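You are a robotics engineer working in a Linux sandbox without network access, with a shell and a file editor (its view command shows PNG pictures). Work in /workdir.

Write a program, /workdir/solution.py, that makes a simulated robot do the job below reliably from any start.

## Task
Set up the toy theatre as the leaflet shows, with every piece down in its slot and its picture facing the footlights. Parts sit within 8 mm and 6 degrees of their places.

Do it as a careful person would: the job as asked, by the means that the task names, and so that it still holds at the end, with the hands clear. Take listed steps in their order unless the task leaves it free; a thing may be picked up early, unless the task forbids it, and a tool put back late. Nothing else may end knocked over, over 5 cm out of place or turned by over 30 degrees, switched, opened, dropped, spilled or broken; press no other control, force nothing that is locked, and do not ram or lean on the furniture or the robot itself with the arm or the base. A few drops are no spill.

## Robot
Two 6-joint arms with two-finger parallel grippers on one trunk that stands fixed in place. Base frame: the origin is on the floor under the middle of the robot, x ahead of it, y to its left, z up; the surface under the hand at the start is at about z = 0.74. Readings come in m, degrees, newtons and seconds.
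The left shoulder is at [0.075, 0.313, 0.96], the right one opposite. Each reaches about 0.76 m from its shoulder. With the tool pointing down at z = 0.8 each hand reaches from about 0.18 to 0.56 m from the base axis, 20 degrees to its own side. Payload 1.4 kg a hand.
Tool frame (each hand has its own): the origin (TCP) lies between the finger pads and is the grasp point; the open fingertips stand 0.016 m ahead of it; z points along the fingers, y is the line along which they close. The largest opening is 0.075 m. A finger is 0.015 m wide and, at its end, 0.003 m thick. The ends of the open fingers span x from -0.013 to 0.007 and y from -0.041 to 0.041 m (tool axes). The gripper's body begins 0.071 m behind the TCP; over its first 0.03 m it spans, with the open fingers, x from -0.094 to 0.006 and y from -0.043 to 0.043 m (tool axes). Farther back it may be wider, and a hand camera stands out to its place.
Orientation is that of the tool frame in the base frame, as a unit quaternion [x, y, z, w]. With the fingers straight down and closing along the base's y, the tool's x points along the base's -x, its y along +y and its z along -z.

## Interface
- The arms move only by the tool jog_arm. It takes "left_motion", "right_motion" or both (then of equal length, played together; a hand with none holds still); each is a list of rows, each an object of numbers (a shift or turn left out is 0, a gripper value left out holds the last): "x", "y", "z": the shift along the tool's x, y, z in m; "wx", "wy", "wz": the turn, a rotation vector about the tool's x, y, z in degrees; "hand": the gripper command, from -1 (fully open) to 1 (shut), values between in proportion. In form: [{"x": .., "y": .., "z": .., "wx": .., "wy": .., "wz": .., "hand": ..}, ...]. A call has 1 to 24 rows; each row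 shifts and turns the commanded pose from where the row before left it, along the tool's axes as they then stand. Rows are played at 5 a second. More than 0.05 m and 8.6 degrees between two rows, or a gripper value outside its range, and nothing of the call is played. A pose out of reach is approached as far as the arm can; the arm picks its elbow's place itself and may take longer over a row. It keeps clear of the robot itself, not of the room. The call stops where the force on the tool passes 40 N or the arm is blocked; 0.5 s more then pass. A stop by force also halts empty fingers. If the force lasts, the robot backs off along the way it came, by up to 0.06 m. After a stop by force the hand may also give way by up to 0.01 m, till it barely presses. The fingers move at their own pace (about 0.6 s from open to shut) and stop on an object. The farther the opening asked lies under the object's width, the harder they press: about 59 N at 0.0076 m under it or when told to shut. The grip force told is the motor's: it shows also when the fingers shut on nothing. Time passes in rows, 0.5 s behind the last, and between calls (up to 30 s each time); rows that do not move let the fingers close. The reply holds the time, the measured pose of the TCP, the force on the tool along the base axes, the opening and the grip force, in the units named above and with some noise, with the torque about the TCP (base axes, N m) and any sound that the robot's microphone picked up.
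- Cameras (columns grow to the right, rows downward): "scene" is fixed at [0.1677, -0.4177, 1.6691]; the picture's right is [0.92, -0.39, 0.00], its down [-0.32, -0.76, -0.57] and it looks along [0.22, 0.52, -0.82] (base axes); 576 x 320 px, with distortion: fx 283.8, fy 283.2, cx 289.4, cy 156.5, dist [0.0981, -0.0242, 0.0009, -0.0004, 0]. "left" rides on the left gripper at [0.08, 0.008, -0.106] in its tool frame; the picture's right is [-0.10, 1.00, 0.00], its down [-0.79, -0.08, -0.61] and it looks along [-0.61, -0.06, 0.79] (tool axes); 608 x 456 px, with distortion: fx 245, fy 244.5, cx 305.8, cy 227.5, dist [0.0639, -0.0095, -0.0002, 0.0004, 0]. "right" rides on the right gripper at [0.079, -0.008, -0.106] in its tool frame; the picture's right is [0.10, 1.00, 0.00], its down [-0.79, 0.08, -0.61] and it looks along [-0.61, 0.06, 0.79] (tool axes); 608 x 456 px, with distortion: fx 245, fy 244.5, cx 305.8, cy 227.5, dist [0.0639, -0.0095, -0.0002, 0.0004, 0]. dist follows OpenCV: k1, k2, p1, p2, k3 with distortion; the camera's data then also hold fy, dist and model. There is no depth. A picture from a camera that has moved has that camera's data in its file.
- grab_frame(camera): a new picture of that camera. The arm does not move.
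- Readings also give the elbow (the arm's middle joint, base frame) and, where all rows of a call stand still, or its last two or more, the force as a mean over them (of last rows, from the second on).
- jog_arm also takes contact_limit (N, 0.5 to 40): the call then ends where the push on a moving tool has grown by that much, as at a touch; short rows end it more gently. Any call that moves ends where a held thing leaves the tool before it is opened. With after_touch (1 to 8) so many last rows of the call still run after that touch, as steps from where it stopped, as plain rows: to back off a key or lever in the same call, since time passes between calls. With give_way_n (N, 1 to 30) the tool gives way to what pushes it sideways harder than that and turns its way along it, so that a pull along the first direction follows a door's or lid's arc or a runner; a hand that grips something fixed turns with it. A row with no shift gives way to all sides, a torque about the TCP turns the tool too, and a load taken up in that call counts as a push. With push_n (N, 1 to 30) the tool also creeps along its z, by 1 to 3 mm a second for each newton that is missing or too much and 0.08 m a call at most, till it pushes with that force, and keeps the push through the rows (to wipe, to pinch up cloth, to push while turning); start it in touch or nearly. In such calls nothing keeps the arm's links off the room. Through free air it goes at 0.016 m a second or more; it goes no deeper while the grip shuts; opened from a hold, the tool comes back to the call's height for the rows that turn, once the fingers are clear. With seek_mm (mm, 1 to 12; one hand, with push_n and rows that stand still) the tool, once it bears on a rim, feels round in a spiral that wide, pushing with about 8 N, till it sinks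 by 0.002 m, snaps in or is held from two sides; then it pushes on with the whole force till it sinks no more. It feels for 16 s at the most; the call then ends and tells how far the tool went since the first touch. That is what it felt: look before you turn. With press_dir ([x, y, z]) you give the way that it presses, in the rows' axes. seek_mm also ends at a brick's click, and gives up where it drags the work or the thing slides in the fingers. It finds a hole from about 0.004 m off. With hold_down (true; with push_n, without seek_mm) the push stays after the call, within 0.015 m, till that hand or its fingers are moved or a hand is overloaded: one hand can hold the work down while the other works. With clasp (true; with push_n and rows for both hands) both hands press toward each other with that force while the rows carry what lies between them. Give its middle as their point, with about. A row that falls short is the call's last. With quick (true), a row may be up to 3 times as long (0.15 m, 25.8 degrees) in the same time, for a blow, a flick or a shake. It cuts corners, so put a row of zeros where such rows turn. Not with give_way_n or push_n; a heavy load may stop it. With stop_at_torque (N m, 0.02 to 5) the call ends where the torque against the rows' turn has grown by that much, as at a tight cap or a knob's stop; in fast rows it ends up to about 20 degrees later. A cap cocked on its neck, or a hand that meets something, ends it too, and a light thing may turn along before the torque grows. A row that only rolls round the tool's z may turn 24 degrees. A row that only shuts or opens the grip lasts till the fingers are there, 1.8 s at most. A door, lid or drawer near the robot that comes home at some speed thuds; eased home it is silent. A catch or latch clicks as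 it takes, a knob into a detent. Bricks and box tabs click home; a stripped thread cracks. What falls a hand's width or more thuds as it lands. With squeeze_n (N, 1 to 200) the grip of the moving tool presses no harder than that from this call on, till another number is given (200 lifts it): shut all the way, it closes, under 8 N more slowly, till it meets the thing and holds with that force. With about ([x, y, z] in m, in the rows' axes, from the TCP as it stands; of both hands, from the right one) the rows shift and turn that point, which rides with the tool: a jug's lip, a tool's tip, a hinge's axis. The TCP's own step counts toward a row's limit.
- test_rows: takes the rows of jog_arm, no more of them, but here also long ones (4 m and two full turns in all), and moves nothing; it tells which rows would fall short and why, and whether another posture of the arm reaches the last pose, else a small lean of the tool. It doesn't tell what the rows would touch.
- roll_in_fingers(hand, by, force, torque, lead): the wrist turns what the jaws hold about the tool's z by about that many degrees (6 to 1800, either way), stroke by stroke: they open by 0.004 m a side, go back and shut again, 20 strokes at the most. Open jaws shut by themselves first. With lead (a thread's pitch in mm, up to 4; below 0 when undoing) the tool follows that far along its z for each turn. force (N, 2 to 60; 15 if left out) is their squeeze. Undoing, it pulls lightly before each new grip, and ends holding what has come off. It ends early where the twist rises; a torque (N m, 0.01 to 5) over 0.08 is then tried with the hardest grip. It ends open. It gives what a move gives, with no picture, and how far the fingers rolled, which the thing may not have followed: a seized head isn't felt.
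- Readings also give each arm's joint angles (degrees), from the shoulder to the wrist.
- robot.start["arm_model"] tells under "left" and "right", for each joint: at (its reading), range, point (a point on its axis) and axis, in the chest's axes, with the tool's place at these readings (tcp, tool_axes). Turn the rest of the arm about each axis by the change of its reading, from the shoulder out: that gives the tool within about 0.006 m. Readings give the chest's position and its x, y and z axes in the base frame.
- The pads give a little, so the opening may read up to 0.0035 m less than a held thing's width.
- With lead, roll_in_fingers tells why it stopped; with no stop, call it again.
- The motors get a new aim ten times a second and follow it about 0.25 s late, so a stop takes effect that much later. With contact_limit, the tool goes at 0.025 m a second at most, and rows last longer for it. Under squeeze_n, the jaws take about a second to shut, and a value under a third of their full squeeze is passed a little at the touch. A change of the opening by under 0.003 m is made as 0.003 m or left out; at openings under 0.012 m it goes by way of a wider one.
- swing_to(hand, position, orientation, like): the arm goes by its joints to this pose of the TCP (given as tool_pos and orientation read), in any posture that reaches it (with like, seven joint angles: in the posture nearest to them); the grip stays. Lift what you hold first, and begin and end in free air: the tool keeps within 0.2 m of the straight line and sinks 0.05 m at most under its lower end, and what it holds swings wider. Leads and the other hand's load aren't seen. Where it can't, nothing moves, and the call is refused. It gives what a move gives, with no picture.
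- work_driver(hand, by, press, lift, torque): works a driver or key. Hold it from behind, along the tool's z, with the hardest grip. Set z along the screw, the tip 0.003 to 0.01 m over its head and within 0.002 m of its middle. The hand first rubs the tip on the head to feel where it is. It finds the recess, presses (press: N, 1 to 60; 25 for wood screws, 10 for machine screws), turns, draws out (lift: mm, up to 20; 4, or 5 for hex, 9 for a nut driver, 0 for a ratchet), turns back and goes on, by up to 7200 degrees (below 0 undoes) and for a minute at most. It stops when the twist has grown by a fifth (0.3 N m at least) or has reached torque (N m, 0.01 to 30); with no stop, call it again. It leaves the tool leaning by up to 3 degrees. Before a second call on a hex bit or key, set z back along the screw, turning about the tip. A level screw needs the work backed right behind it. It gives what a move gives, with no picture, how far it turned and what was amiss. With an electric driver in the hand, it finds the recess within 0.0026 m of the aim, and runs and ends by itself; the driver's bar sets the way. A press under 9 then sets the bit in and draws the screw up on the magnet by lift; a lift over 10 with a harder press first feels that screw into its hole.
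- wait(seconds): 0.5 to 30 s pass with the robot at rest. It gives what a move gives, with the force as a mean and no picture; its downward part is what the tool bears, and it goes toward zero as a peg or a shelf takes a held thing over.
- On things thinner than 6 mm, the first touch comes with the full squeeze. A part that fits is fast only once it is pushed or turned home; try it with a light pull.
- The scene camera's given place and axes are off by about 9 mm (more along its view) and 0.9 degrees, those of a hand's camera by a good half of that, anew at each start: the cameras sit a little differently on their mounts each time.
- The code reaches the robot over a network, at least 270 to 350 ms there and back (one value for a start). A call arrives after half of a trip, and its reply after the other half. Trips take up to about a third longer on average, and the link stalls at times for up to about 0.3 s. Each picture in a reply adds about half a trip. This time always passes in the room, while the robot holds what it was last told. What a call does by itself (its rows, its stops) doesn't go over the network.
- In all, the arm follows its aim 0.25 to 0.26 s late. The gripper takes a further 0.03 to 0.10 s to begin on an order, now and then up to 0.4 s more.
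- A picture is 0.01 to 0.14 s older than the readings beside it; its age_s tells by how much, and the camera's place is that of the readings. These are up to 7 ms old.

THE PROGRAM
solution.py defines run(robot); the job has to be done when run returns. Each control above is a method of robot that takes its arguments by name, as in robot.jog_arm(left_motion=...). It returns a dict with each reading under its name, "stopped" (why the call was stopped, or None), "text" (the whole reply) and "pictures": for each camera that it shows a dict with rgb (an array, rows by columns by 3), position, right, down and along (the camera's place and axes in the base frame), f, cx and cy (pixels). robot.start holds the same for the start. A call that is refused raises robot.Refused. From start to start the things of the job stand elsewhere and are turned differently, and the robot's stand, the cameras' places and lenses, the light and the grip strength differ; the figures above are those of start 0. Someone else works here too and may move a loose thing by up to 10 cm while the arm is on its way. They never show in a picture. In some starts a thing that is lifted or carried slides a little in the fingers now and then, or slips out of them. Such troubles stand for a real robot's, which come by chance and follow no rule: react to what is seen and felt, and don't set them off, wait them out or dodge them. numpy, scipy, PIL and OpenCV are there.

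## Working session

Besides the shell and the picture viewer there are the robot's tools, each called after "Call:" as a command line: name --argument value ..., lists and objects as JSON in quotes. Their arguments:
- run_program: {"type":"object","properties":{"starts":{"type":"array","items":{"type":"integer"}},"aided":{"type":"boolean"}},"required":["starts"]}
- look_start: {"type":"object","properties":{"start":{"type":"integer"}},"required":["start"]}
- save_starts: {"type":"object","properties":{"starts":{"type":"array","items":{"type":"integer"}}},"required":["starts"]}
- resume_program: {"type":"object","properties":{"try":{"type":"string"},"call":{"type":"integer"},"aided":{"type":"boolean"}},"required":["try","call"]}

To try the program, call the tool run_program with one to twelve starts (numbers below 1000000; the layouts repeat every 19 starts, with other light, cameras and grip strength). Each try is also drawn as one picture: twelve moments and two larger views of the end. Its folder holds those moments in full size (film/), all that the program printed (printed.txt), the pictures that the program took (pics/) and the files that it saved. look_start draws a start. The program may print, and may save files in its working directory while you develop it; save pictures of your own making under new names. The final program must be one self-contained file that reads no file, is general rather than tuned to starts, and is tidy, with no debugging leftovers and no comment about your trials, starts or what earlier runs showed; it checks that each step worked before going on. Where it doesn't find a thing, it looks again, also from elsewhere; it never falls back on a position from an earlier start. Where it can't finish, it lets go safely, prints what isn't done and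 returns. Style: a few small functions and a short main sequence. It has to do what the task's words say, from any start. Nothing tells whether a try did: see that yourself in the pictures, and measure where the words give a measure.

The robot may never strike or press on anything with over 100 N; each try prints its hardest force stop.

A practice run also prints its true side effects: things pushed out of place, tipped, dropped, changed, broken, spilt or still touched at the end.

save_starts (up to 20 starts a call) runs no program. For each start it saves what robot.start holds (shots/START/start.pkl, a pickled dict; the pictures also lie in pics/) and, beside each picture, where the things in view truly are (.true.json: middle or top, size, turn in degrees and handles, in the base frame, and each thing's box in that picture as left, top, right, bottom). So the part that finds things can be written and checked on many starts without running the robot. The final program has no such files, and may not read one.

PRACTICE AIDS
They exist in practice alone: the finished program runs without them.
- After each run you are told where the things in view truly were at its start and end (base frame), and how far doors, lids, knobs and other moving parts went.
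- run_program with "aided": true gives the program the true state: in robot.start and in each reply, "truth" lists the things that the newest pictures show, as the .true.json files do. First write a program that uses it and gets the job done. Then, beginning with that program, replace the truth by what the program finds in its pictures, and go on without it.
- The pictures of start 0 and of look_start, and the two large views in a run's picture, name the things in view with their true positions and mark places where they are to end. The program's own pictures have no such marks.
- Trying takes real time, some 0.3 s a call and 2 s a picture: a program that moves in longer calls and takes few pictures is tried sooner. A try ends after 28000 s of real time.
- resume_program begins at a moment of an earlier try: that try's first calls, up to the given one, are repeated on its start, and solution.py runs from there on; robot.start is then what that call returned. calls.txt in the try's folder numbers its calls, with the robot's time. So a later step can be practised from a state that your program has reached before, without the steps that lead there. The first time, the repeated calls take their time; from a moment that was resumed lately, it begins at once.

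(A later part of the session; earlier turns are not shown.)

```bash
cd /workdir && cat src/80_grips.py src/84_fallen.py src/85_finding.py
```

```text
# ---------------------------------------------------------------- choosing grips
# Costs come in arrays with a row for each arm and a column for each grip. What can't be done costs infinity.

REGRIP, HANDOVER, BY_EDGES, LAST_RESORT = 5.0, 9.0, 12.0, 150.0
LEEWAY = 0.0025


def tool_at(point, y, z):
    pose = rigid(point)
    pose[:3, :3] = np.c_[np.cross(y, z), y, z]
    return pose


def spots_near_outline(shape, step, least, most):
    """Points of a grid in a cutout's middle plane that lie so far outside its outline."""
    spots = step * np.stack(np.meshgrid(np.arange(-75, 76), np.arange(-15, 101), [0.0]), -1).reshape(-1, 3)
    away = shape.read(shape.field, spots)
    return spots[(away > least) & (away < most)]


def face_grips(shape):
    """Grips that pinch a cutout by its faces: the best one for each slant of the hand and each stretch of the outline."""
    spots = spots_near_outline(shape, 0.004, -0.015, 0.005)
    pad = np.stack(np.meshgrid([-0.009, -0.003, 0.003], [0.0], [-0.006, 0.001, 0.008, 0.014]), -1).reshape(-1, 3)
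    hand, best = hand_balls(0.005), {}
    for slant, flip in product(range(-110, 111, 10), (1, -1)):
        turn = tool_at(np.zeros(3), flip * UP, np.array([np.sin(slant * DEG), -np.cos(slant * DEG), 0]))
        cover = np.mean(shape.read(shape.field, spots[:, None] + carried(turn, pad)) < -0.001, 1)
        balls = spots[:, None] + carried(turn, hand[:, :3])
        body = (shape.distance(balls) - hand[:, 3])[:, hand[:, 2] < -0.06].min(1)
        over_foot = (balls[..., 1] - hand[:, 3]).min(1)
        faults = 3 * (1 - cover) + 12 * np.abs(spots[:, 0]) + 0.003 * abs(slant) + 0.008 / np.clip(over_foot, MM, 0.02)
        for i in sorted(np.flatnonzero((cover > 0.45) & (body > 0.008) & (over_foot > 0.004)), key=lambda i: -faults[i]):
            best[(slant, flip, *np.round(10 * spots[i, :2] / norm(shape.high - shape.low)))] = shifted(turn, spots[i]), faults[i], 0.005
    return list(best.values())


def edge_grips(shape):
    """Grips that take a fallen cutout from above by two opposite edges: the best one for each part of it."""
    def away(points):
        return shape.read(shape.field, points)

    spots = spots_near_outline(shape, 0.002, 0.0035, 0.006)
    outward = unit(np.stack([away(spots + step) - away(spots - step) for step in 0.003 * np.eye(3)], -1))
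    bend = np.abs(sum(away(spots + sign * 0.008 * np.cross(outward, UP)) - away(spots) for sign in (-1, 1)))
    middles, ways, widths = (spots[:, None] + spots) / 2, unit(spots[:, None] - spots), cdist(spots, spots) - away(spots)[:, None] - away(spots)
    square = (ways * outward[:, None]).sum(2) * (away(spots[:, None] + 0.008 * ways) > 0.007)
    faults = 6 + 30 * (2 - square - square.T) + 300 * (bend[:, None] + bend) + 30 * norm(middles - shape.middle)
    pairs = np.argwhere((np.minimum(square, square.T) > 0.95) & (widths > 0.012) & (widths < 0.067) & (away(middles) < -0.004) & (faults < 11))
    best = {(*np.round(middles[i, j] / 0.03), *np.round(ways[i, j])): (i, j) for i, j in pairs[np.argsort(-faults[tuple(pairs.T)])]}
    return [(tool_at(middles[at], ways[at], side * UP) @ rigid(turn=(0, slant * DEG, 0)) @ rigid((0, 0, -0.017 - 0.07 * MM * abs(slant))),
             faults[at] + 0.05 * abs(slant), widths[at]) for at in best.values() for side in (-1, 1) for slant in (-20, 0, 20)]


def lamp_grips():
    """Grips that take a footlight by its barrel, or else by its bulb or its peg."""
    kinds = [(slant, 0.0075, 0.0125, 0, 2 * LAMP.RADIUS) for slant in range(-40, 41, 10)]
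    kinds += [(sign * slant, 0.01, 0.0115, 1, 2 * LAMP.RADIUS) for slant in range(45, 70, 5) for sign in (-1, 1)]
    kinds += [(sign * slant, 0.0055 - 0.002 * sign, 0.01, 1, 2 * LAMP.RADIUS) for slant in range(70, 131, 10) for sign in (-1, 1)]
    kinds += [(slant, LAMP.BULB, 0.012, 4, 2 * LAMP.BULB_RADIUS) for slant in range(-40, 41, 10)]
    kinds += [(slant, -0.0105, 0.01, 1, 2 * LAMP.PEG_RADIUS) for slant in range(80, 211, 10)]
    return [(rigid((0, height, 0), (0, 0, slant * DEG)) @ tool_at((0, back, 0), UP, [0, -1, 0]), fault + 0.01 * abs(slant), width)
            for slant, height, back, fault, width in kinds]


def fitting_slots(name):
    """The slots or sockets that a part fits, as names of boards and places on them."""
    if name in LAMPS:
        return [('stage', standing(*place)) for place in LAMP_SEATS] + [(board, standing(*LAMP_STOCK)) for board in HOLDERS]
    own = CUTOUTS[name]
    if len(own.tabs) > 1:
        fits = [(own, 0)]
    else:
        fits = [(piece, middle) for piece in CUTOUTS.values() for middle, length in piece.tabs if 0 <= length - own.tabs[0][1] <= 10]
    return [(board, standing(x + middle, y) @ rigid(turn=(0, turn, 0)))
            for piece, middle in fits for board, x, y in (piece.stock, ('stage', *piece.seat)) for turn in (0, np.pi)]


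def hand_and_wrist(width):
    """Balls that fill a hand, half way between holding a thing of this width and letting it go, and the room that its wrist needs."""
    return np.vstack([hand_balls(width + AJAR / 2), [-WRIST_TO_TCP[0], 0, -0.2, 0.085]])


class Part:
    """Something to be seated: its place on the stage, the turns that leave it as it is, and its grips (tool poses in its own axes)."""

    def __init__(self, name, place):
        self.name, self.shape, self.seat, self.slots = name, SHAPES[name], standing(*place), fitting_slots(name)
        self.is_lamp, self.depth = self.shape is LAMP, -self.shape.low[1]
        self.turns = np.array([rigid(turn=(0, turn * DEG, 0)) for turn in range(0, 360 if self.is_lamp else 1, 10)])
        self.grips, self.faults, self.widths = map(np.array, zip(*(lamp_grips() if self.is_lamp else face_grips(self.shape) + edge_grips(self.shape))))
        self.points = self.shape.balls()[0]
        self.outline = self.points[::1 + len(self.points) // 40]
        self.feet = self.points[self.points[:, 1] < self.points[:, 1].min() + MM]

    def by_edges(self, width):
        return not self.is_lamp and width > 0.01

    @contextmanager
    def trying(self, index):
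        """A grip, and those like it, become less likely to be chosen again; the more so if it ends in trouble."""
        grip = self.grips[index]
        alike = (norm(self.grips[:, :3, 3] - grip[:3, 3]) < 0.02) & (self.grips[:, :3, 2] @ grip[:3, 2] > 0.96)
        self.faults += 4 * alike
        yield
        self.faults -= 3.5 * alike

    @cached_property
    def hands(self):
        return np.array([carried(grip, hand_and_wrist(width)[:, :3]) for grip, width in zip(self.grips, self.widths)])

    def handover_costs(self, grip, width):
        """For each turn and grip, the cost of taking it while the other hand has the given one."""
        hand = hand_and_wrist(width)
        gaps = [(cdist(self.hands.reshape(-1, 3), carried(turn.T @ grip, hand[:, :3])) - hand[:, 3]).min(1) for turn in self.turns]
        gaps = (np.reshape(gaps, (len(gaps), -1, len(hand))) - hand[:, 3]).min(2)
        return np.where(gaps > (0.008 if self.is_lamp else 0.012), HANDOVER + 0.08 / np.clip(gaps, MM, 0.05), np.inf)

    @cached_property
    def all_handover_costs(self):
        return np.array([self.handover_costs(grip, width).min(0) for grip, width in zip(self.grips, self.widths)])


def strain(space, poses):
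    """What speaks against each column of tool poses: nearness to a joint's limit or to a thing."""
    q = space.arm.reach(poses)
    room, clear = space.arm.room(q).min(0), np.zeros(q.shape[1])
    reached = room > 2 * DEG
    clear[reached] = space.clearance(q[:, reached].reshape(-1, 6)).reshape(len(q), -1).min(0)
    return np.where(clear > 1.5 * MM, 10 * MM / np.maximum(clear, MM) + 8 * DEG / np.maximum(room, DEG), np.inf)


def working_strain(arm, part, tools, width, leeway=0):
    """The strain of taking a part, or of leaving it, with the tool at each of these poses.

    A grip that a hand already has gets some leeway: the part may drop the last bit, and the hand needs less room to come and go.
    """
    space = Space(arm, None, width + AJAR, without=arm.scene.things[part.name])
    poses = [shifted(tools, UP * leeway), shifted(tools, UP * (part.depth + 0.008 - 2 * leeway)), tools @ shifted(BACK_OFF, 6 * leeway * UP)]
    return strain(space, np.reshape(poses, (3, -1, 4, 4))).reshape(tools.shape[:-2]) + BY_EDGES * part.by_edges(width)


def costs_at(shop, part, pose):
    costs, widths = np.zeros((2, len(part.grips))), np.round(part.widths / 0.003) * 0.003
    for (row, arm), width in product(enumerate(shop.arms.values()), set(widths)):
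        costs[row, widths == width] = working_strain(arm, part, pose @ part.turns[:, None] @ part.grips[widths == width], width).min(0)
    return costs


def best_turn(arm, part, pose, index=None):
    """The strain of a grip, or of the one that the hand has, on a part at a pose; and the turn of the part that suits it best."""
    grip, width = arm.grip() if index is None else (part.grips[index], part.widths[index])
    costs = working_strain(arm, part, pose @ part.turns @ grip, width, LEEWAY * (index is None))
    return costs.min(), part.turns[np.argmin(costs)]


def gap_around(shop, points, but):
    return min(shape.distance(carried(inverse(pose), points)).min()
               for shape, pose in [(thing.shape, thing.pose()) for thing in shop.things.values() if thing not in but] + [STAND])


def lying_places(shop, lamp):
    """Poses of a footlight that lies, turned in various ways, on the freest spot of the table at either side and in the middle."""
    def freedom(spot):
        return min(gap_around(shop, spot[None], [shop.things[lamp.name]]), -shop.table.beyond(spot) / 2, 0.07) - 0.1 * abs(spot[0] - 0.3)

    spots = Table.GRID[np.abs(Table.GRID[:, 0] - 0.35) < 0.12] + UP * LAMP.RADIUS
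    best = [max(spots[np.abs(spots[:, 1] - y) < 0.18], key=freedom) for y in (-0.35, 0, 0.35)]
    return [rigid(spot, (0, 0, turn * DEG)) for spot in best if freedom(spot) > 0.02 for turn in range(0, 360, 45)]


def free_slots(shop, part):
    places = [(shop.things[name], place) for name, place in part.slots]
    return [(board, place) for board, place in places
            if gap_around(shop, carried(board.pose() @ place, part.points), (shop.things.get(part.name), board)) > 0.015]


def rests(shop, part):
    """Where a part can wait while the grip is changed: in a slot or socket, or on the table. As boards and places on them."""
    return free_slots(shop, part) + [(None, pose) for pose in (lying_places(shop, part) if part.is_lamp else [])]


def pose_on(board, place):
    return board.pose() @ place if board else place


def detours(shop, part):
    """The cost of the cheapest way to the seat, by rests and handovers: from each grip, and from each rest."""
    def resting():
        return REGRIP + (leaving + part.faults + onward).min((1, 2)) + [board in (stage, None) for board, _ in places]

    stage, places = shop.things['stage'], rests(shop, part)
    onward = costs_at(shop, part, stage.pose() @ part.seat)
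    leaving = np.reshape([costs_at(shop, part, pose_on(*rest)) for rest in places], (-1, *onward.shape))
    for _ in range(4):
        handing = (part.all_handover_costs + (part.faults + onward[::-1])[:, None]).min(2)
        onward = np.min([onward, handing, *(leaving + resting()[:, None, None])], 0)
    return onward, zip(places, resting())


def first_grip(shop, part):
    """The cost of the cheapest way from where a part is to its seat, and the arm and the index of the grip that it begins with."""
    taking = costs_at(shop, part, shop.things[part.name].pose()) + part.faults
    onward = costs_at(shop, part, shop.things['stage'].pose() @ part.seat)
    if (taking + onward).min() > taking.min() + onward.min() + REGRIP + 2:
        onward = detours(shop, part)[0]
    side, index = np.unravel_index(np.argmin(taking + onward), taking.shape)
    return (taking + onward).min(), list(shop.arms.values())[side], index


def random_poses(low, high, count):
    poses = np.tile(np.eye(4), (count, 1, 1))
    poses[:, :3, :3], poses[:, :3, 3] = Rotation.from_quat(RNG.standard_normal((count, 4))).as_matrix(), RNG.uniform(low, high, (count, 3))
    return poses


def meeting(giver, taker, grip, width):
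    """A posture in which one arm holds a thing out so that the other can take it with this grip."""
    thing = giver.load
    tools = random_poses((0.22, -0.25, 0.88), (0.5, 0.25, 1.2), 60000)
    ways = [np.array([poses, poses @ BACK_OFF]) for poses in (tools, tools @ thing.local @ grip)]
    postures = [arm.reach(way) for arm, way in zip((giver, taker), ways)]
    room = np.minimum(giver.room(postures[0]), taker.room(postures[1])).min(0)
    good = np.argsort(-room)[:min(250, (room > 5 * DEG).sum())]
    spaces = Space(giver), Space(taker, None, width + AJAR, without=thing)
    costs = sum(3 * strain(space, way[:, good]) for space, way in zip(spaces, ways)) + norm((postures[0][0, good] - giver.q) * LEVERS)
    costs += 10 * tools[good, 2, 3]
    for i in good[np.argsort(costs)][:np.isfinite(costs).sum()]:
        (mine, radii), theirs = giver.balls(postures[0][:, i]), taker.balls(postures[1][:, i], width + AJAR)
        radii = radii + 0.015 * (np.arange(len(radii)) >= len(radii) - LINK_BALLS)
        if gap_between((mine.reshape(-1, 3), np.tile(radii, 2)), (theirs[0].reshape(-1, 3), np.tile(theirs[1], 2))) > 0.002:
            return postures[0][0, i]
    raise Trouble('the hands have no place to meet')


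# ---------------------------------------------------------------- where a fallen cutout may lie

class Backdrop:
    """A view, set against what the known things alone would look like: for each ink and spot, how much that speaks for the ink."""
    STEP, SCATTER, TOP_LIGHT = 2, np.float32([0.15, 0.04, 0.06]), np.float32([0.12, -0.02, -0.02])

    def __init__(self, view):
        self.view, self.back = view, inverse(view.frame.pose())
        spots = np.stack(np.meshgrid(*(np.arange(0, size, self.STEP) for size in view.size)), -1)
        self.depth, ink = (x.reshape(spots.shape[:2]) for x in view.frame.scene.cast(view.frame.pose()[:3, 3], view.rays(spots)))
        seen = cv2.GaussianBlur(view.tones, (0, 0), 1)[::self.STEP, ::self.STEP]
        clear = view.shows(spots) & (ink != INK['unknown']) & (ink != INK['paper'])
        inks = tones(PALETTE) + np.median((seen - tones(PALETTE)[ink])[clear], 0) if clear.any() else tones(PALETTE)
        grounds = inks.copy()
        for kind in np.flatnonzero(np.bincount(ink[clear]) > 1000):
            grounds[kind] = np.median(seen[clear & (ink == kind)], 0)
        unlike_ground = cv2.erode(self.unlike(seen, grounds[ink]), np.ones((3, 3)))
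        inks += self.TOP_LIGHT
        inks[INK['ply']] = grounds[INK['pine']]
        self.favour = np.array([np.maximum(unlike_ground - self.unlike(seen, tone, 1 if kind in UNPAINTED else 2.2), -1.5) * clear
                                for kind, tone in enumerate(inks)])

    def unlike(self, seen, tone, leeway=1):
        return np.log(leeway + np.minimum((((seen - tone) / self.SCATTER / leeway) ** 2).sum(-1), 40))

    def evidence(self, poses, points, inks):
        """How much the view speaks for a cutout at each pose, given points of it and the inks of its picture there."""
        poses = self.back @ poses
        local = np.float32(points @ np.swapaxes(poses[:, :3, :3], 1, 2) + poses[:, None, :3, 3])
        column, row = np.moveaxis(np.clip(self.view.project(local), 0, self.view.size - 1).astype(np.int32) // self.STEP, -1, 0)
        facing = -(unit(poses[:, :3, 3]) * poses[:, :3, 2]).sum(1)
        favour = self.favour[np.where(facing[:, None] > 0, inks, INK['ply']), row, column]
        return (favour * (local[..., 2] > 0.03) * (local[..., 2] < self.depth[row, column] + 0.01)).mean(1) * np.sqrt(np.abs(facing))


def on_ground(scene, shape, poses):
    """The poses, raised or lowered till the shape touches the table or a board."""
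    points, radii = shape.balls()
    points = points @ np.swapaxes(poses[:, :3, :3], 1, 2) + poses[:, None, :3, 3]
    return shifted(poses, (ground_level(scene, points) + radii - points[..., 2]).max(1)[:, None] * UP)


def settle(thing):
    """A cutout that lies touches the ground wherever it is close to it."""
    points, radii = thing.shape.balls()
    points = carried(thing.pose(), points)
    gaps = points[:, 2] - radii - ground_level(thing.scene, points)
    touching = np.abs(gaps) < 3.5 * MM
    if touching.any() and abs(thing.pose()[2, 2]) > 0.7:
        thing.scene.know(np.array([carried_twists(thing.twists(), point)[2] for point in points[touching]]), -gaps[touching], 1.5 * MM)


def likely_pose(shop, part, backdrops):
    """The pose of a lost cutout, lying or leaning, that explains the pictures best."""
    def evidence(poses):
        middles = poses[:, :3, :3] @ shape.middle + poses[:, :3, 3]
        beyond = np.maximum(shop.table.beyond(middles), 0)
        prior = -0.5 * norm(middles - shop.last_places[part.name]) - 3 * (middles[:, 2] - TABLE_Z) - 30 * beyond
        return prior + sum(backdrop.evidence(poses, points, inks) for backdrop in backdrops)

    def varied(poses, shift, turn):
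        turns = Rotation.from_rotvec(RNG.standard_normal((len(poses), 3)) * turn).as_matrix()
        out = poses @ rigid(shape.middle)
        out[:, :3, :3] = turns @ out[:, :3, :3]
        return on_ground(shop.scene, shape, shifted(out, RNG.standard_normal((len(poses), 3)) * shift) @ rigid(-shape.middle))

    def guesses(count):
        poses = shifted(flat[RNG.integers(len(flat), size=count)], RNG.choice(Table.GRID[shop.table.within_reach()], count))
        poses = varied(poses, 0.01, RNG.choice([0, 0, 15, 45], (count, 1)) * DEG * [1, 1, 0])
        return poses[np.argsort(-evidence(poses))[:25]]

    shape = part.shape
    points = RNG.permutation(spots_near_outline(shape, 0.002, -1, -0.002))[:120]
    inks = shape.read(shape.picture, points)
    flat = np.array([rigid(turn=(0, 0, turn * DEG)) @ rigid(turn=(flip, 0, 0)) @ rigid(-shape.middle) for turn in range(360) for flip in (0, np.pi)])
    poses = np.vstack([guesses(5000) for _ in range(12)])
    scores = evidence(poses)
    for size in np.geomspace(1, 0.1, 30):
        tries = varied(np.repeat(poses, 8, 0), 0.015 * size, size * DEG * np.where(RNG.uniform(size=(8 * len(poses), 1)) < 0.5, [0, 0, 20], 15))
        options = np.c_[scores, evidence(tries).reshape(-1, 8)]
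        poses = np.concatenate([poses[:, None], tries.reshape(-1, 8, 4, 4)], 1)[np.arange(len(poses)), options.argmax(1)]
        order = np.argsort(-options.max(1))[:max(20, int(0.9 * len(poses)))]
        poses, scores = poses[order], options.max(1)[order]
    return poses[0]


# ---------------------------------------------------------------- finding things

AROUND = unit(np.array([(np.cos(turn), np.sin(turn), 1.1) for turn in np.arange(6) * np.pi / 3]))


class Swung(Trouble):
    """A load isn't where the hand should hold it."""


def survey(shop):
    """Looks over the table with both hands. The turns of the wrists also show how the arms stand off their readings."""
    for arm in shop.arms.values():
        for swing, roll in SIDES[arm.side] * np.array([(-45, -60), (-10, -80), (15, 30)]):
            shop.go(arm, np.array([swing, -8, 95, 80, 0, roll]) * DEG)
            shop.look(arm.side)
        shop.rest(arm)


def find_boards(shop):
    """Makes sure that it is known where the stage and the holders stand."""
    for attempt in range(3):
        if shop.lost - {'leaflet'}:
            shop.look('scene')
        for name in sorted(shop.lost - {'leaflet'}):
            if name in shop.lost:
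                last = shop.things[name].pose()[:2, 3] if name in shop.things else LIKELY[name][:2]
                shop.watch(shop.free_arms(), np.r_[last, 0.8] + RNG.uniform(-0.15, 0.15, (20, 3)) * [1, 1, 0], AROUND[3 - attempt], 0.35)
    if shop.lost - {'leaflet'}:
        raise Trouble(f'not found: {", ".join(shop.lost)}')


def from_above():
    return UP + RNG.uniform(-0.5, 0.5, 3) * [1, 1, 0]


def find_lamp(shop, part):
    """Takes a close look at whatever may be a bulb, and then at the parts of the table that no picture has shown."""
    def promise(contrast, place):
        return contrast * 0.6 ** sum(norm(place[:2] - other[:2]) < 0.035 for other in shop.visited)

    def is_new(place):
        return all(norm(place[:2] - shop.things[name].pose()[:2, 3]) > 0.035 for name in LAMPS if name in shop.things)

    for _ in range(20):
        options = [(promise(contrast, place), place) for contrast, place in shop.bulbs if is_new(place)]
        worth, place = max(options, key=lambda option: option[0], default=(0, None))
        unseen = shop.unseen()
        if worth > (0.25 if len(unseen) >= 10 else 0.15):
            view = shop.watch(shop.free_arms(), place + np.array([[0, 0, 0], [0, 0, -0.015]]), RNG.permutation(AROUND)[:3], 0.17)
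            places = [place] + [bulb for _, bulb in bulbs(view) if norm(bulb - place) < 0.06][:4]
            shop.visited.append(place)
        elif len(unseen):
            view = shop.watch(shop.free_arms(), RNG.permutation(unseen)[:40], AROUND, 0.35)
            places = [bulb for _, bulb in bulbs(view) if is_new(bulb)][:3]
            shop.seen |= len(shop.unseen()) >= len(unseen)
        else:
            shop.seen[:], shop.visited = False, shop.visited[::2]
            continue
        if search_lamp(view, part.name, places):
            return
    raise Trouble(f'the {part.name} was not found')


def find_cutout(shop, part):
    """Looks for a lost cutout in the slots close by, then where the pictures so far put it, till one of them shows its edges."""
    for arm in shop.free_arms():
        shop.rest(arm)
    backdrops = [Backdrop(shop.look('scene'))]
    slots = [board.pose() @ place for board, place in free_slots(shop, part)]
    slots = [pose for pose in slots if norm(carried(pose, part.shape.middle) - shop.last_places[part.name]) < 0.11]
    pose = slots[0] if slots else likely_pose(shop, part, backdrops)
    for _ in range(8):
        facings = [from_above()] if abs(pose[2, 2]) > 0.7 else [pose[:3, 2], -0.6 * pose[:3, 2]]
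        view = shop.watch(shop.free_arms(), carried(pose, part.outline), facings, 0.2 + 0.3 * norm(part.shape.high))
        backdrops.append(Backdrop(view))
        pose = likely_pose(shop, part, backdrops)
        if search(view, part.name, [pose] + slots, spread([6, 6, 3], 4), 15):
            return settle(shop.things[part.name])
    raise Trouble(f'the {part.name} was not found')


def examine(shop, arm, part, pose, others_goal=None):
    """Looks closely at a part that is, or will be, at a pose; at its picture if that can be seen."""
    normal = pose[:3, 2]
    facings = unit(AROUND - 0.4 * UP) if part.is_lamp else np.array([normal, -0.6 * normal])
    return shop.watch([arm], carried(pose, part.outline), facings, 0.15 + 0.3 * norm(part.shape.high), others_goal)


def confirm(shop, view, thing):
    """A thing that a view should show, and doesn't, counts as lost. A board that is out of the view is checked from above."""
    root = thing.parent if isinstance(thing.parent, Frame) else thing
    if shop.holding(root):
        if view.shares.get(root, 1) < 0.55:
            raise Swung(f'the {root.name} is not seen in the hand')
    elif (shop.look('scene') if root.name in BOARDS and root not in view.shares else view).shares.get(root, root.name not in BOARDS) < 0.6:
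        shop.lose(root)
        raise Trouble(f'the {root.name} is not seen where it was')
```

```bash
cd /workdir && cat src/90_actions.py src/99_main.py
```

```text
# ---------------------------------------------------------------- handling things

TAPS = [np.sqrt(max(n - 1, 0)) * MM * np.array([np.sin(2.4 * n), np.cos(2.4 * n)]) for n in range(10)]
PRESSES = np.array([(1, 0), (8, 1), (15, 2)]) * MM
IN_HAND = spread([1.2, 0.2, 1.2], [0.3, 1.2, 0.3])


def near(shop, arm, tool):
    """Brings an arm to the open space that is nearest to a tool pose."""
    q = arm.reach(tool)
    if arm.room(q) < 0:
        raise Trouble(f'a place is beyond the {arm.side} arm')
    shop.go(arm, way_out(Space(arm, shop.other(arm) if shop.other(arm).load else None), q)[0][-1])


def grasp(shop, arm, part, index, turn=np.eye(4)):
    """Shuts a hand on a part, and returns the grip as it came out. For a grip by the edges the fingertips feel for the ground."""
    thing, grip, width = shop.things[part.name], turn @ part.grips[index], part.widths[index]
    by_edges = part.by_edges(width)
    arm.set_gap(width + AJAR)
    near(shop, arm, thing.pose() @ grip @ BACK_OFF)
    view = shop.look(arm.side)
    if not shop.holding(thing):
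        confirm(shop, view, thing)
    shop.go(arm, arm.reach(thing.pose() @ grip @ BACK_OFF))
    shop.look(arm.side)
    arm.line(thing.pose() @ grip @ rigid((0, 0, 0.007 * by_edges)), 0.005, free=not by_edges)
    arm.set_gap(0)
    if abs(arm.gap + MM - width) > (7 if by_edges else 2.2) * MM:
        arm.release()
        view = examine(shop, arm, part, thing.pose())
        confirm(shop, view, thing)
        if view.shares.get(thing, 1) < 0.45:
            shop.lose(thing)
        raise Trouble(f'the fingers missed the {part.name}')
    miss = twist_between(thing.pose() @ grip, arm.pose()) * [1, 0, 1, 0, 1, 0]
    return grip @ rigid(miss[:3], miss[3:])


def hold(arm, thing, grip):
    thing.put(arm.link, inverse(grip), spread(0, 2) if thing.shape is LAMP else spread(2, 4) * (arm.gap > 0.01))
    thing.doubt(IN_HAND, arm.pose())
    arm.load, arm.setbacks = thing, 0
    arm.servo.doubt(0.15 * DEG)


def raised(shop, arm, tool, least, more):
    """A tool pose, raised by a least height, and by as much more as there is room for."""
    poses = np.array([shifted(tool, UP * height) for height in np.linspace(least, least + more, 7)])
    free = (arm.room(arm.reach(poses)) > DEG) & (Space(arm, shop.other(arm)).clearance(arm.reach(poses)) > 1.5 * MM)
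    return poses[np.argmin(np.r_[free[1:], False])]


def can_lift(arm, height):
    return arm.room(arm.reach(shifted(arm.pose(), UP * height))) > 0


def lift(shop, arm, least):
    """Raises a load straight up, with some height to spare, since the arm sags and the load may tilt."""
    goal = raised(shop, arm, arm.pose(), least, 0.024)
    for _ in range(2):
        if goal[2, 3] - arm.pose()[2, 3] > 0.005:
            arm.line(goal, 0.005)


def take(shop, part):
    cost, arm, index = first_grip(shop, part)
    if np.isinf(cost):
        raise Trouble(f'the {part.name} cannot be reached')
    with part.trying(index):
        thing = shop.things[part.name]
        grip = grasp(shop, arm, part, index, best_turn(arm, part, thing.pose(), index)[1])
        if not can_lift(arm, part.depth + 0.008):
            arm.release()
            raise Trouble(f'the {part.name} cannot be lifted by this grip')
        hold(arm, thing, grip)
        lift(shop, arm, part.depth + 0.008)


def hand_over(shop, giver, part, index):
    thing, taker = giver.load, shop.other(giver)
    turn = part.turns[np.argmin(part.handover_costs(*giver.grip())[:, index])]
    with part.trying(index):
        shop.go(giver, meeting(giver, taker, turn @ part.grips[index], part.widths[index]))
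        confirm(shop, examine(shop, taker, part, thing.pose()), thing)
        hold(taker, thing, grasp(shop, taker, part, index, turn))
        giver.release()


def lay_down(shop, arm, part, pose):
    thing = arm.load
    pose = pose @ best_turn(arm, part, pose)[1]
    near(shop, arm, shifted(pose @ inverse(thing.local), UP * 0.015))
    shop.look(arm.side)
    arm.line([shifted(pose @ inverse(thing.local), UP * z) for z in (0.015, MM)], 0.004)
    put_loose(shop.scene, part.name, pose).may_have_slid(3, 6)
    arm.release()


def off_place(part, pose, place):
    """Where a part's feet are, from their place at the bottom of a slot: how far aside they are, and how high the highest is."""
    offsets = carried(pose, part.feet) - carried(place, part.feet)
    return offsets[:, :2].mean(0), offsets[:, 2].max()


def insert(shop, arm, part, board, place):
    """Lowers a held part lightly into a slot. Where it meets the rim, it is lifted and tried again, each time a little farther aside.

    Once it has found the slot's mouth, it is pressed home from there.
    """
    def tool(height, aside=(0, 0)):
        return board.pose() @ rigid((*aside, height)) @ place @ turn @ inverse(thing.local)

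    def offset():
        return off_place(part, inverse(board.pose()) @ thing.pose(), place)

    def hovering():
        return raised(shop, arm, tool(part.depth), 0.003, 0.009)

    def watch_from_aside():
        return examine(shop, shop.other(arm), part, tool(part.depth) @ thing.local, arm.reach(tool(part.depth)))

    thing, watcher = arm.load, shop.watcher(arm)
    turn = best_turn(arm, part, board.pose() @ place)[1]
    near(shop, arm, hovering())
    view = shop.look(arm.side)
    if watcher is not arm:
        view = watch_from_aside()
        confirm(shop, view, thing)
    confirm(shop, view, board)
    if np.isinf(working_strain(arm, part, tool(0), arm.gap + MM, LEEWAY)):
        raise Trouble(f'the {part.name} has shifted in the fingers')
    shop.go(arm, arm.reach(hovering()))
    for count, aside in enumerate(TAPS):
        if count % 3 == 1 and watcher is arm:
            watch_from_aside()
        shop.look(arm.side)
        arm.line(tool(part.depth + 0.005, aside), 0.003)
        confirm(shop, shop.look(watcher.side), board)
        arm.line([tool(part.depth + 0.002, aside), tool(part.depth - 0.01, aside)], 0.003, free=False)
        for lead, wiggle in PRESSES:
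            shop.look(watcher.side)
            mouth, height = offset()
            if height > part.depth - 0.0016:
                break
            arm.line([tool(z, mouth + wiggle * way) for z, way in zip(np.linspace(height, -lead, len(RING)), RING)], free=False)
            if offset()[1] < 0.004:
                thing.put(board, place, IN_SLOT)
                arm.release()
                return check_slot(shop, part, board, place)
        arm.line(raised(shop, arm, arm.pose(), part.depth + 0.004 - offset()[1], 0.009), 0.004)
    arm.setbacks += 2
    raise Trouble(f'the {part.name} does not go into its slot')


def sits_in(shop, part, board, place):
    """Tells whether a part, as last seen, is down in a slot; if so, it goes with that board from now on."""
    thing = shop.things[part.name]
    local = inverse(board.pose()) @ thing.pose()
    if off_place(part, local, place)[1] > 0.004 or norm(carried(local, part.points) - carried(place, part.points)).mean() > 0.007:
        return False
    thing.put(board, shifted(place, [local[0, 3] - place[0, 3], 0, 0]), IN_SLOT)
    return True


def check_slot(shop, part, board, place):
    """Measures whether a part has come to rest down in a slot."""
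    thing = shop.things[part.name]
    arms = sorted(shop.arms.values(), key=lambda arm: -norm(arm.pose()[:3, 3] - thing.pose()[:3, 3]))
    for attempt, arm in enumerate(arms[:1] + arms[::-1]):
        thing.put(board, place, spread([2, 4, 1], 1.5))
        view = examine(shop, arm, part, thing.pose()) if attempt else shop.look(arm.side)
        confirm(shop, view, board)
        if view.shares.get(thing, 0) > 0.65:
            if sits_in(shop, part, board, place):
                return
            raise Trouble(f'the {part.name} is not down in its slot')
    shop.lose(thing)
    raise Trouble(f'the {part.name} is not seen in its slot')


def carry_on(shop, arm, part):
    """Seats a held part, or else changes the grip in the cheapest way. Tells whether the part is seated.

    The more setbacks there have been with this grip, the sooner another way is tried.
    """
    stage = shop.things['stage']
    direct = best_turn(arm, part, stage.pose() @ part.seat)[0] + 6 * arm.setbacks
    options = [(direct, insert, (stage, part.seat)), (LAST_RESORT, put_aside, ())]
    if direct > REGRIP + 3:
        onward, from_rests = detours(shop, part)
        for (board, place), cost in from_rests:
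            cost += best_turn(arm, part, pose_on(board, place))[0] + RNG.uniform(2, 5) * arm.setbacks
            options.append((cost, insert, (board, place)) if board else (cost, lay_down, (place,)))
        costs = part.handover_costs(*arm.grip()).min(0) + part.faults + onward[list(SIDES).index(shop.other(arm).side)]
        options.append((costs.min(), hand_over, (np.argmin(costs),)))
    _, action, arguments = best = min(options, key=lambda option: option[0])
    arm.setbacks += 1
    action(shop, arm, part, *arguments)
    return best is options[0]


def put_aside(shop, arm, part):
    """Leaves a held part on a free spot of the table, as low down as the grip allows."""
    poses = random_poses((0.2, -0.55, 0), (0.55, 0.55, 0), 5000)
    poses = poses[shop.table.beyond(poses[:, :3, :3] @ part.shape.middle + poses[:, :3, 3]) < -0.06]
    poses[:, 2, 3] = TABLE_Z + (LAMP.RADIUS if part.is_lamp else 0.003) - (poses[:, 2, :3] @ part.points.T).min(1)
    heights = poses[:, 2, 3] + poses[:, 2, :3] @ part.points.mean(0)
    costs = strain(Space(arm), shifted(poses @ inverse(arm.load.local), UP * 0.006)[None]) + 100 * heights
    if np.isinf(costs.min()):
        raise Trouble(f'there is no room for the {part.name}')
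    lay_down(shop, arm, part, poses[np.argmin(costs)])


def secure(shop, arm):
    """A load that is gone, or that can't be drawn out of a slot, is given up as lost. One that is low down is lifted clear."""
    thing = arm.load
    arm.jog([{}], may_stop=True)
    sunk = (on_ground(shop.scene, thing.shape, thing.pose()[None])[0] - thing.pose())[2, 3]
    if arm.gap < 2 * MM:
        shop.lose(thing)
        arm.load = None
    elif sunk > 0 and not can_lift(arm, sunk + 0.004):
        shop.lose(thing)
        arm.release()
    elif sunk > -0.002:
        lift(shop, arm, sunk + 0.004)


def find_load(shop, arm):
    """Finds how far a cutout has swung round in the fingers, without moving it."""
    thing, tool = arm.load, arm.pose()
    poses = [tool @ rigid(turn=(0, turn * DEG, 0)) @ thing.local for turn in range(0, 360, 15)]
    around = np.array([carried(pose, thing.shape.middle) for pose in poses])
    for facing in (None, tool[:3, 1], -tool[:3, 1]):
        view = shop.look('scene') if facing is None else shop.watch(shop.free_arms(), around, facing, 0.3)
        if search(view, thing.name, poses, spread([6, 6, 1], [1, 1, 8]), 15):
            return hold(arm, thing, inverse(thing.pose()) @ tool)


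def recover(shop, trouble):
    """Sees to what the hands hold, and parks an empty one that may be barring the way."""
    for arm in shop.arms.values():
        with suppress(Trouble):
            if arm.load:
                secure(shop, arm)
            elif isinstance(trouble, NoWay):
                shop.rest(arm)
            if arm.load and isinstance(trouble, Swung) and arm.gap < 0.01:
                find_load(shop, arm)


# ---------------------------------------------------------------- bringing a board within reach

SLIDE_LIMIT, TURN_LIMIT = 0.042, 22


def awkwardness(shop, board, parts, enough=np.inf):
    """How far it goes beyond an easy reach to take the parts from a board or from beside it, or to seat them on it, each in its turn."""
    before, stage, total = shop.scene.state(), shop.things['stage'], 0
    for part in parts:
        thing = shop.things[part.name]
        if (board in (stage, thing.parent) or thing.parent is None) and total < enough:
            costs = costs_at(shop, part, stage.pose() @ part.seat if board is stage else thing.pose()) + part.faults - part.faults.min()
            total += np.clip(costs.min() - 3.5, 0, 15)
        thing.parent, thing.local = stage, part.seat
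    shop.scene.restore(before)
    return total


def slides_freely(shop, board, goal):
    moving, way = shop.scene.with_riders(board), twist_between(board.pose(), goal)
    points = np.vstack([board.shape.edges(None)[0][::5]] + [carried(thing.local, thing.shape.balls()[0]) for thing in moving[1:]])
    gaps = [gap_around(shop, carried(board.pose() @ rigid(way[:3] * t, way[3:] * t), points), moving) for t in np.linspace(0, 1, 4)]
    return min(gaps) > min(gaps[0] - MM, 0.01)


def best_handle(shop, board, goal, parts):
    """The cost of sliding a board by a cutout that stands in it, with the arm, that part and the index of the grip.

    The pinch bears little torque, so the grip should lie on the line along which the table's friction acts.
    """
    start, way, options = board.pose(), twist_between(board.pose(), goal), [(np.inf,)]
    pull = np.r_[way[:2], 0.15 ** 2 * way[5]] / np.hypot(norm(way[:2]), 0.15 * way[5])
    for part, arm in product(parts, shop.arms.values()):
        thing = shop.things.get(part.name)
        if thing and thing.parent is board and not part.is_lamp:
            x, y, height = (thing.local @ part.grips)[:, :3, 3].T
            costs = np.where(part.widths < 0.01, part.faults / 3, np.inf) + 60 * np.abs(pull[2] - x * pull[1] + y * pull[0]) + 40 * height
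            for board.local in (goal, start):
                tools = thing.pose() @ part.grips
                costs += strain(Space(arm, None, 0.005 + AJAR, without=thing), np.array([tools, tools @ BACK_OFF]))
            options.append((costs.min(), arm, part, np.argmin(costs)))
    return min(options, key=lambda option: option[0])


def better_place(shop, board, parts, left):
    """A place close to a board's own from which its parts are easier to reach, and the handle to slide it by; or None."""
    start, home, best = board.pose(), shop.homes.get(board.name, board.pose()), None
    least = awkwardness(shop, board, left)
    shifts = [np.zeros(3)] + [size * SLIDE_LIMIT * np.array([-np.cos(a), np.sin(a), 0]) for size in (0.5, 1) for a in np.arange(-2, 3) * 35 * DEG]
    for shift, turn in product(shifts if least > 2 else [], np.array([0, -0.5, 0.5, -1, 1]) * TURN_LIMIT * DEG):
        goal = shifted(home @ rigid(turn=(0, 0, turn)), shift)
        if norm(twist_between(start, goal) * [1, 1, 0, 0, 0, 0.15]) > 0.01 and slides_freely(shop, board, goal):
            board.local = goal
            cost = 1 + awkwardness(shop, board, left, least)
            board.local = start
            handle = best_handle(shop, board, goal, parts) if cost < least else (np.inf,)
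            if cost + handle[0] / 4 < least:
                least, best = cost + handle[0] / 4, (goal, *handle[1:])
    return best


def slide(shop, board, goal, arm, part, index):
    """Slides a board over the table. The soft arm lags behind its aim, so the aim is carried on by what is still missing."""
    with part.trying(index):
        grasp(shop, arm, part, index)
    shop.homes.setdefault(board.name, board.pose())
    held, lead = inverse(board.pose()) @ arm.pose(), np.eye(4)
    try:
        for _ in range(3):
            arm.line(goal @ lead @ held, 0.003, free=False)
            x, y, _, _, _, turn = twist_between(board.pose(), arm.pose() @ inverse(held))
            board.local = board.local @ rigid((x, y, 0), (0, 0, turn))
            board.may_have_slid(6, 3)
            confirm(shop, shop.look(arm.side), board)
            x, y, _, _, _, turn = twist_between(board.pose(), goal)
            if np.hypot(x, y) < 0.004 and abs(turn) < 2.5 * DEG:
                break
            lead = lead @ rigid(0.7 * np.clip([x, y, 0], -0.015, 0.015), (0, 0, 0.7 * np.clip(turn, -8 * DEG, 8 * DEG)))
    finally:
        arm.line(arm.pose(), free=False)
        arm.release()
        board.may_have_slid(2, 1)
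    shop.look(arm.side)


def bring_within_reach(shop, parts, left):
    for name in ('stage', *HOLDERS):
        plan = better_place(shop, shop.things[name], parts, left)
        if plan:
            slide(shop, shop.things[name], *plan)


# ---------------------------------------------------------------- the job

def share_out_sockets(shop, lamps):
    """Gives each footlight the socket that makes the two easiest to seat."""
    def effort(places):
        for lamp, place in zip(lamps, places):
            lamp.seat = standing(*place)
        return sum(min(first_grip(shop, lamp)[0], 100) for lamp in lamps)

    effort(min(permutations(LAMP_SEATS), key=effort))


def advance(shop, parts, left):
    """Takes the next step with the first of the parts that are left. Tells whether that part is now seated."""
    part = left[0]
    for name in BOARDS:
        if name in shop.things:
            shop.things[name].may_have_slid(0.7, 0.2)
    find_boards(shop)
    for missing in parts:
        if missing.name not in shop.things:
            (find_lamp if missing.is_lamp else find_cutout)(shop, missing)
            any(sits_in(shop, missing, *slot) for slot in free_slots(shop, missing))
    arm = shop.holding(shop.things[part.name])
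    if arm:
        return carry_on(shop, arm, part)
    if sits_in(shop, part, shop.things['stage'], part.seat):
        check_slot(shop, part, shop.things['stage'], part.seat)
        return True
    if left[:2] == parts[:2]:
        share_out_sockets(shop, parts[:2])
    if shop.things[part.name].parent and not part.is_lamp:
        bring_within_reach(shop, parts, left)
    elif np.isinf(first_grip(shop, part)[0]):
        bring_within_reach(shop, parts, [part])
    take(shop, part)
    return False


def install(shop, parts, left):
    """Works on the first of the parts that are left until it is seated. Tells whether that came about."""
    for _ in range(30):
        try:
            if advance(shop, parts, left):
                return True
        except Trouble as trouble:
            print(f'{left[0].name}: {trouble}')
            recover(shop, trouble)
    return False


def work_through(shop, parts, left):
    """Seats parts in their order for as long as that goes. Returns those that are left."""
    while left and install(shop, parts, left):
        left = left[1:]
    return left


def doubtful(shop, parts):
    """Looks over the whole theatre from the footlights' side. Returns the parts that don't show where they were seated."""
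    things, views = [shop.things[part.name] for part in parts], []
    middles = np.array([carried(thing.pose(), thing.shape.middle) for thing in things])
    for arm in shop.free_arms():
        with suppress(Trouble):
            views.append(shop.watch([arm], middles, unit(things[-1].pose()[:3, 2] + UP), 0.3))
            shop.rest(arm)
    return [part for part, thing in zip(parts, things) if max((view.shares[thing] for view in views if thing in view.shares), default=1) < 0.4]


def finish(shop, left):
    """Lays down what a hand still holds, and takes both hands away."""
    for arm in shop.arms.values():
        try:
            if arm.load:
                put_aside(shop, arm, left[0])
            shop.rest(arm, swings=(65, 45, 25))
        except Trouble as trouble:
            print(f'The {arm.side} hand could not be cleared: {trouble}')


def run(robot):
    shop = Workshop(robot)
    parts = [Part(name, place) for name, place in zip(LAMPS, LAMP_SEATS)] + [Part(name, piece.seat) for name, piece in CUTOUTS.items()]
    for camera in ('scene', 'left', 'right'):
        shop.look(camera, robot.start['pictures'][camera])
    with suppress(Trouble):
        survey(shop)
    left = work_through(shop, parts, parts) or work_through(shop, parts, doubtful(shop, parts))
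    finish(shop, left)
    print('Not done: ' + ', '.join(part.name for part in left) if left else 'The theatre is set up.')
```

```bash
cd /workdir && cat runlib.py dev.py tmp/drop.py | cut -c1-220; cat m4.py
```

```text
"""Loads a run: logged replies with pictures, and snapshots of the workshop before each look."""
import os, pickle, glob, cv2, io, zlib
class Run:
    def __init__(s, path, snaps=None):
        s.path=os.path.abspath(path) if '/' in path else glob.glob(f'/workdir/runs/{path}*')[0]; s.L=pickle.load(open(s.path+'/log.pkl','rb'))
        files=sorted(glob.glob(s.path+'/pics/*.png'),key=lambda f:int(f.split('/')[-1].split('_')[0]))
        s.files={(0,c):f'{s.path}/pics/000_{c}.png' for c in ('scene','left','right')}
        s.files.update(zip([(i,c) for i,x in enumerate(s.L) if i for c in x[2].get('pictures',{})],files[3:]))
        f=snaps or s.path+'/snaps.pkl'
        if os.path.exists(f): s.snaps,s.moves=pickle.load(open(f,'rb'))
    def reply(s,i):
        r=dict(s.L[i][2]); r['pictures']={c:dict(p,rgb=cv2.imread(s.files[i,c])[...,::-1].copy()) for c,p in r.get('pictures',{}).items()}; return r
    def shop(s,i,C,camera=None):
        """The workshop before look i, with the classes of namespace C; and camera, picture."""
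        camera=camera or next(c for n,c in s.snaps if n==i)
        class U(pickle.Unpickler):
            def persistent_load(u,p):
                if p=='robot': return None
                if isinstance(p,tuple): return p[1]
                return C[p[6:]] if p.startswith('class ') else C['SHAPES'][p]
        shop=U(io.BytesIO(zlib.decompress(s.snaps[i,camera]))).load()
        if not hasattr(shop,'table'):
            import numpy as np
            shop.table=shop.scene.table=C['Table'](); shop.seen=np.zeros(len(shop.table.GRID),bool); del shop.__dict__['unseen']
            for a in shop.arms.values(): a.setbacks=0
        return shop,camera,s.reply(i).get('pictures',{}).get(camera)
import pickle, time as _time, os, traceback, builtins
np.set_printoptions(linewidth=200, suppress=True, precision=2)
class Recorder:
    def __init__(self, robot):
        self.robot, self.start, self.Refused, self.log, self.t = robot, robot.start, robot.Refused, [('start', {}, self.strip(robot.start))], 0
    def strip(self, r):
        return dict(r, pictures={c: {k: v for k, v in p.items() if k != 'rgb'} for c, p in r.get('pictures', {}).items()})
    def __getattr__(self, name):
        def call(**kw):
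            try: r = getattr(self.robot, name)(**kw)
            except self.robot.Refused as e:
                self.log.append((name, kw, dict(refused=str(e)))); raise
            self.log.append((name, kw, self.strip(r))); self.t = r.get('time_s', self.t)
            odd = [l for l in r.get('text', '').splitlines() if not l.startswith(('time_s', 'left_', 'right_', 'chest', 'left joints', 'right joints', 'stops so far', 'picture', 'taken', 'head pan'))]
            if odd: say('!!', ' | '.join(odd)[:400])
            return r
        return call
    def save(self): pickle.dump(self.log, open('log.pkl', 'wb')); pickle.dump((_SNAPS, _MOVES), open('snaps.pkl', 'wb'))
def overlay(view, name):
    im = cv2.resize(np.uint8(np.clip(view.rgb * (0.7 + 0.3 * view.clear[..., None]), 0, 255)), None, fx=1.5, fy=1.5, interpolation=cv2.INTER_CUBIC)
    for spots, good in view.__dict__.get('fits', []):
        for s, g in zip(spots, good):
            cv2.circle(im, (int((s[0] + .5) * 24 - 8), int((s[1] + .5) * 24 - 8)), 10, (0, 255, 0) if g else (255, 0, 255), -1, cv2.LINE_AA, 4)
    cv2.imwrite(name, im[..., ::-1], [cv2.IMWRITE_JPEG_QUALITY, 85])
_accept = View.accept
def _logged_accept(self, fit):
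    _accept(self, fit); self.__dict__.setdefault('fits', []).append((self.project(fit.edges.points()), fit.good))
View.accept = _logged_accept
_look = Workshop.look
class _Pickler(pickle.Pickler):
    def persistent_id(self, x):
        if isinstance(x, Recorder): return 'robot'
        if isinstance(x, (Shape, Lamp)): return next(n for n, s in SHAPES.items() if s is x)
        if isinstance(x, type) and x.__name__ in ('Workshop', 'Scene', 'Frame', 'Linkage', 'Arm', 'Servo', 'Table'): return 'class ' + x.__name__
        if isinstance(x, dict) and x.get("pictures") and any("rgb" in p for p in x["pictures"].values()): return ('reading', Recorder.strip(None, x))
def snapshot(shop, name):
    import io, zlib
    f = io.BytesIO(); _Pickler(f).dump(shop); _SNAPS[name] = zlib.compress(f.getvalue(), 1)
_SNAPS = {}
def _logged_look(self, camera, *a, **k):
    snapshot(self, (len(self.robot.log) - (1 if a else 0), camera))
    view = _look(self, camera, *a, **k); n = len(self.robot.log) - 1
    loads = {a.load for a in self.arms.values()}
    say(f'look {camera}', ' '.join(f'{m.name[:7]}:{f:.2f}' for m, f in view.shares.items() if m.parent is None or m in loads or f < .65), 'LOST' * bool(self.lost), *self.lost,
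        *[f'grip{mmdeg(twist_between(_GRIP[0], inverse(t.local)))}' for t in loads if t and _GRIP], *[f'seat{where(self)}' for t in loads if t and _PART])
    if hasattr(view, 'rgb'): overlay(view, f'v{n:03d}_{camera}.jpg')
    return view
Workshop.look = _logged_look
_REC, _GRIP, _PART = [], [], []
def where(shop):
    part, board, place = _PART; return mmdeg(twist_between(board.pose() @ place, shop.things[part.name].pose()))
def say(*a):
    r = _REC[0]
    with open('dev.txt', 'a') as f: builtins.print(f'[{len(r.log) - 1} {r.t:.0f}s]', *a, file=f)
def print(*a):
    say('PRINT', *a); builtins.print(f'[{len(_REC[0].log) - 1}]', *a)
def mmdeg(t): return np.round(t / spread(1, 1), 1)
def _brief(x):
    if isinstance(x, Arm): return x.side
    if isinstance(x, (Part, Frame)): return x.name
    if isinstance(x, np.ndarray) and x.shape == (4, 4): return f'{np.round(x[:3, 3] * 1000)}'
    if isinstance(x, np.ndarray) and x.shape == (2,): return f'{np.round(x * 1000, 1)}'
    if isinstance(x, tuple): return '(' + ' '.join(map(_brief, x)) + ')'
    if isinstance(x, (float, np.floating)): return f'{x:.3g}'
    if isinstance(x, (str, int, np.integer, bool, np.bool_)): return str(x)
    return '-' if x is None else ''
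def _trace(name, result=False):
    f = globals()[name]
    def g(*a, **k):
        if name == 'insert': _PART[:] = a[2:5]
        if name in ('take', 'hand_over', 'lay_down'): _PART[:] = []
        if name == 'hold': _GRIP[:] = [a[2]]
        if name == 'grasp': G = a[2].grips[a[3]]; say('  grip', np.round(G[:3, 3] * 1000), 'z', G[:3, 2], 'y', G[:3, 1])
        if not result: say(name.upper(), *map(_brief, a))
        t = _time.process_time(); out = f(*a, **k)
        if name == 'grasp': say('  got', mmdeg(twist_between(G, out)), 'gap', a[1].gap)
        if result and (out is not None or name != 'better_place'): say(' ', name, *map(_brief, a), '->', _brief(out), f'cpu {_time.process_time() - t:.1f}')
        return out
    globals()[name] = g
for _n in ('take', 'hand_over', 'lay_down', 'insert', 'slide', 'find_lamp', 'find_cutout', 'finish', 'grasp', 'hold', 'check_slot'): _trace(_n)
for _n in ('first_grip', 'better_place', 'search_lamp', 'off_place', 'likely_pose'): _trace(_n, True)
_line = Arm.line
def _logged_line(self, goals, *a, **k):
    _line(self, goals, *a, **k); e = np.reshape(goals, (-1, 4, 4))[-1]
    say('  line', self.side, 'miss', np.round((self.pose()[:3, 3] - e[:3, 3]) * 1000, 1), mmdeg(twist_between(e, self.pose()))[3:], 'F', self.reading.get(self.side + '_force'))
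Arm.line = _logged_line
_follow, _MOVES = Arm.follow, []
def _logged_follow(self, postures, free=True, **k):
    m = dict(side=self.side, q0=self.q, aim0=self.aim, postures=np.array(postures), free=free, servo=self.servo.values.copy(), load=self.load and self.load.name)
    _follow(self, postures, free, **k); _MOVES.append(dict(m, n=len(self.robot.log) - 1, q=self.q, aim=self.aim))
Arm.follow = _logged_follow
def recorded(body):
    def run(robot):
        rec = Recorder(robot); _REC[:] = [rec]; t = _time.time()
        try: body(rec)
        except Exception: say(traceback.format_exc()); builtins.print(traceback.format_exc()[-900:])
        rec.save(); builtins.print('calls', len(rec.log), 'robot', round(rec.t), 'real', round(_time.time() - t), 'cpu', round(_time.process_time()))
    return run
run = recorded(run)
import re as _re
_SETS = [['teal wave', 'ship', 'lighthouse'], ['blue wave', 'castle', 'tree'], ['cliff', 'sky', 'arch'], ['first footlight', 'second footlight', 'ship'], ['tree', 'teal wave', 'arch']]
_DROPPED, _DR = set(), np.random.default_rng()
_follow2 = Arm.follow
def _dropping(self, postures, free=True, **k):
    import sys
    if self.load and self.load.name not in _DROPPED and sys._getframe(1).f_code.co_name == 'travel':
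        _DROPPED.add(self.load.name); n = max(1, int(len(postures) * _DR.uniform(0.1, 0.9)))
        _follow2(self, postures[:n], free, **k)
        say('DROP', self.load.name, carried(self.load.pose(), self.load.shape.middle) * 1000)
        self.set_gap(0.03); self.set_gap(0); raise Trouble('dropped on purpose')
    _follow2(self, postures, free, **k)
Arm.follow = _dropping
def work_through(shop, parts, left):
    m = _re.search(r'start(\d+)', os.getcwd()); k = int(m[1]) if m else int(abs(shop.robot.start['left_tool_pos'][0]) * 1e4)
    chosen = [p for n in _SETS[k % 5] for p in parts if p.name == n]; builtins.print(os.getcwd(), [p.name for p in chosen])
    known = parts if chosen[0].is_lamp else parts[2:]
    for i, p in enumerate(chosen):
        for _ in range(9):
            try:
                if advance(shop, known, chosen[i:]): print(p.name, 'seated'); break
            except Trouble as trouble:
                print(f'{p.name}: {trouble}'); recover(shop, trouble)
        else:
            print(p.name, 'GIVEN UP'); finish(shop, [p]); known = [q for q in known if q is not p]
    return chosen[:1]
import sys,cv2,numpy as np
fs=sys.argv[2:]; ims=[cv2.imread(f) for f in fs]
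h=max(i.shape[0] for i in ims); w=max(i.shape[1] for i in ims)
cols=2 if len(ims)<=4 else 3
sc=min(1,1800/(cols*w))
out=np.zeros((int(h*sc)*((len(ims)+cols-1)//cols),int(w*sc)*cols,3),np.uint8)
for k,(f,i) in enumerate(zip(fs,ims)):
    i=cv2.resize(i,(int(i.shape[1]*sc),int(i.shape[0]*sc)),interpolation=cv2.INTER_AREA); cv2.putText(i,f.split('/')[-1],(5,16),0,.55,(0,255,255),1)
    y,x=k//cols*int(h*sc),k%cols*int(w*sc); out[y:y+i.shape[0],x:x+i.shape[1]]=i
cv2.imwrite(sys.argv[1],out)
```

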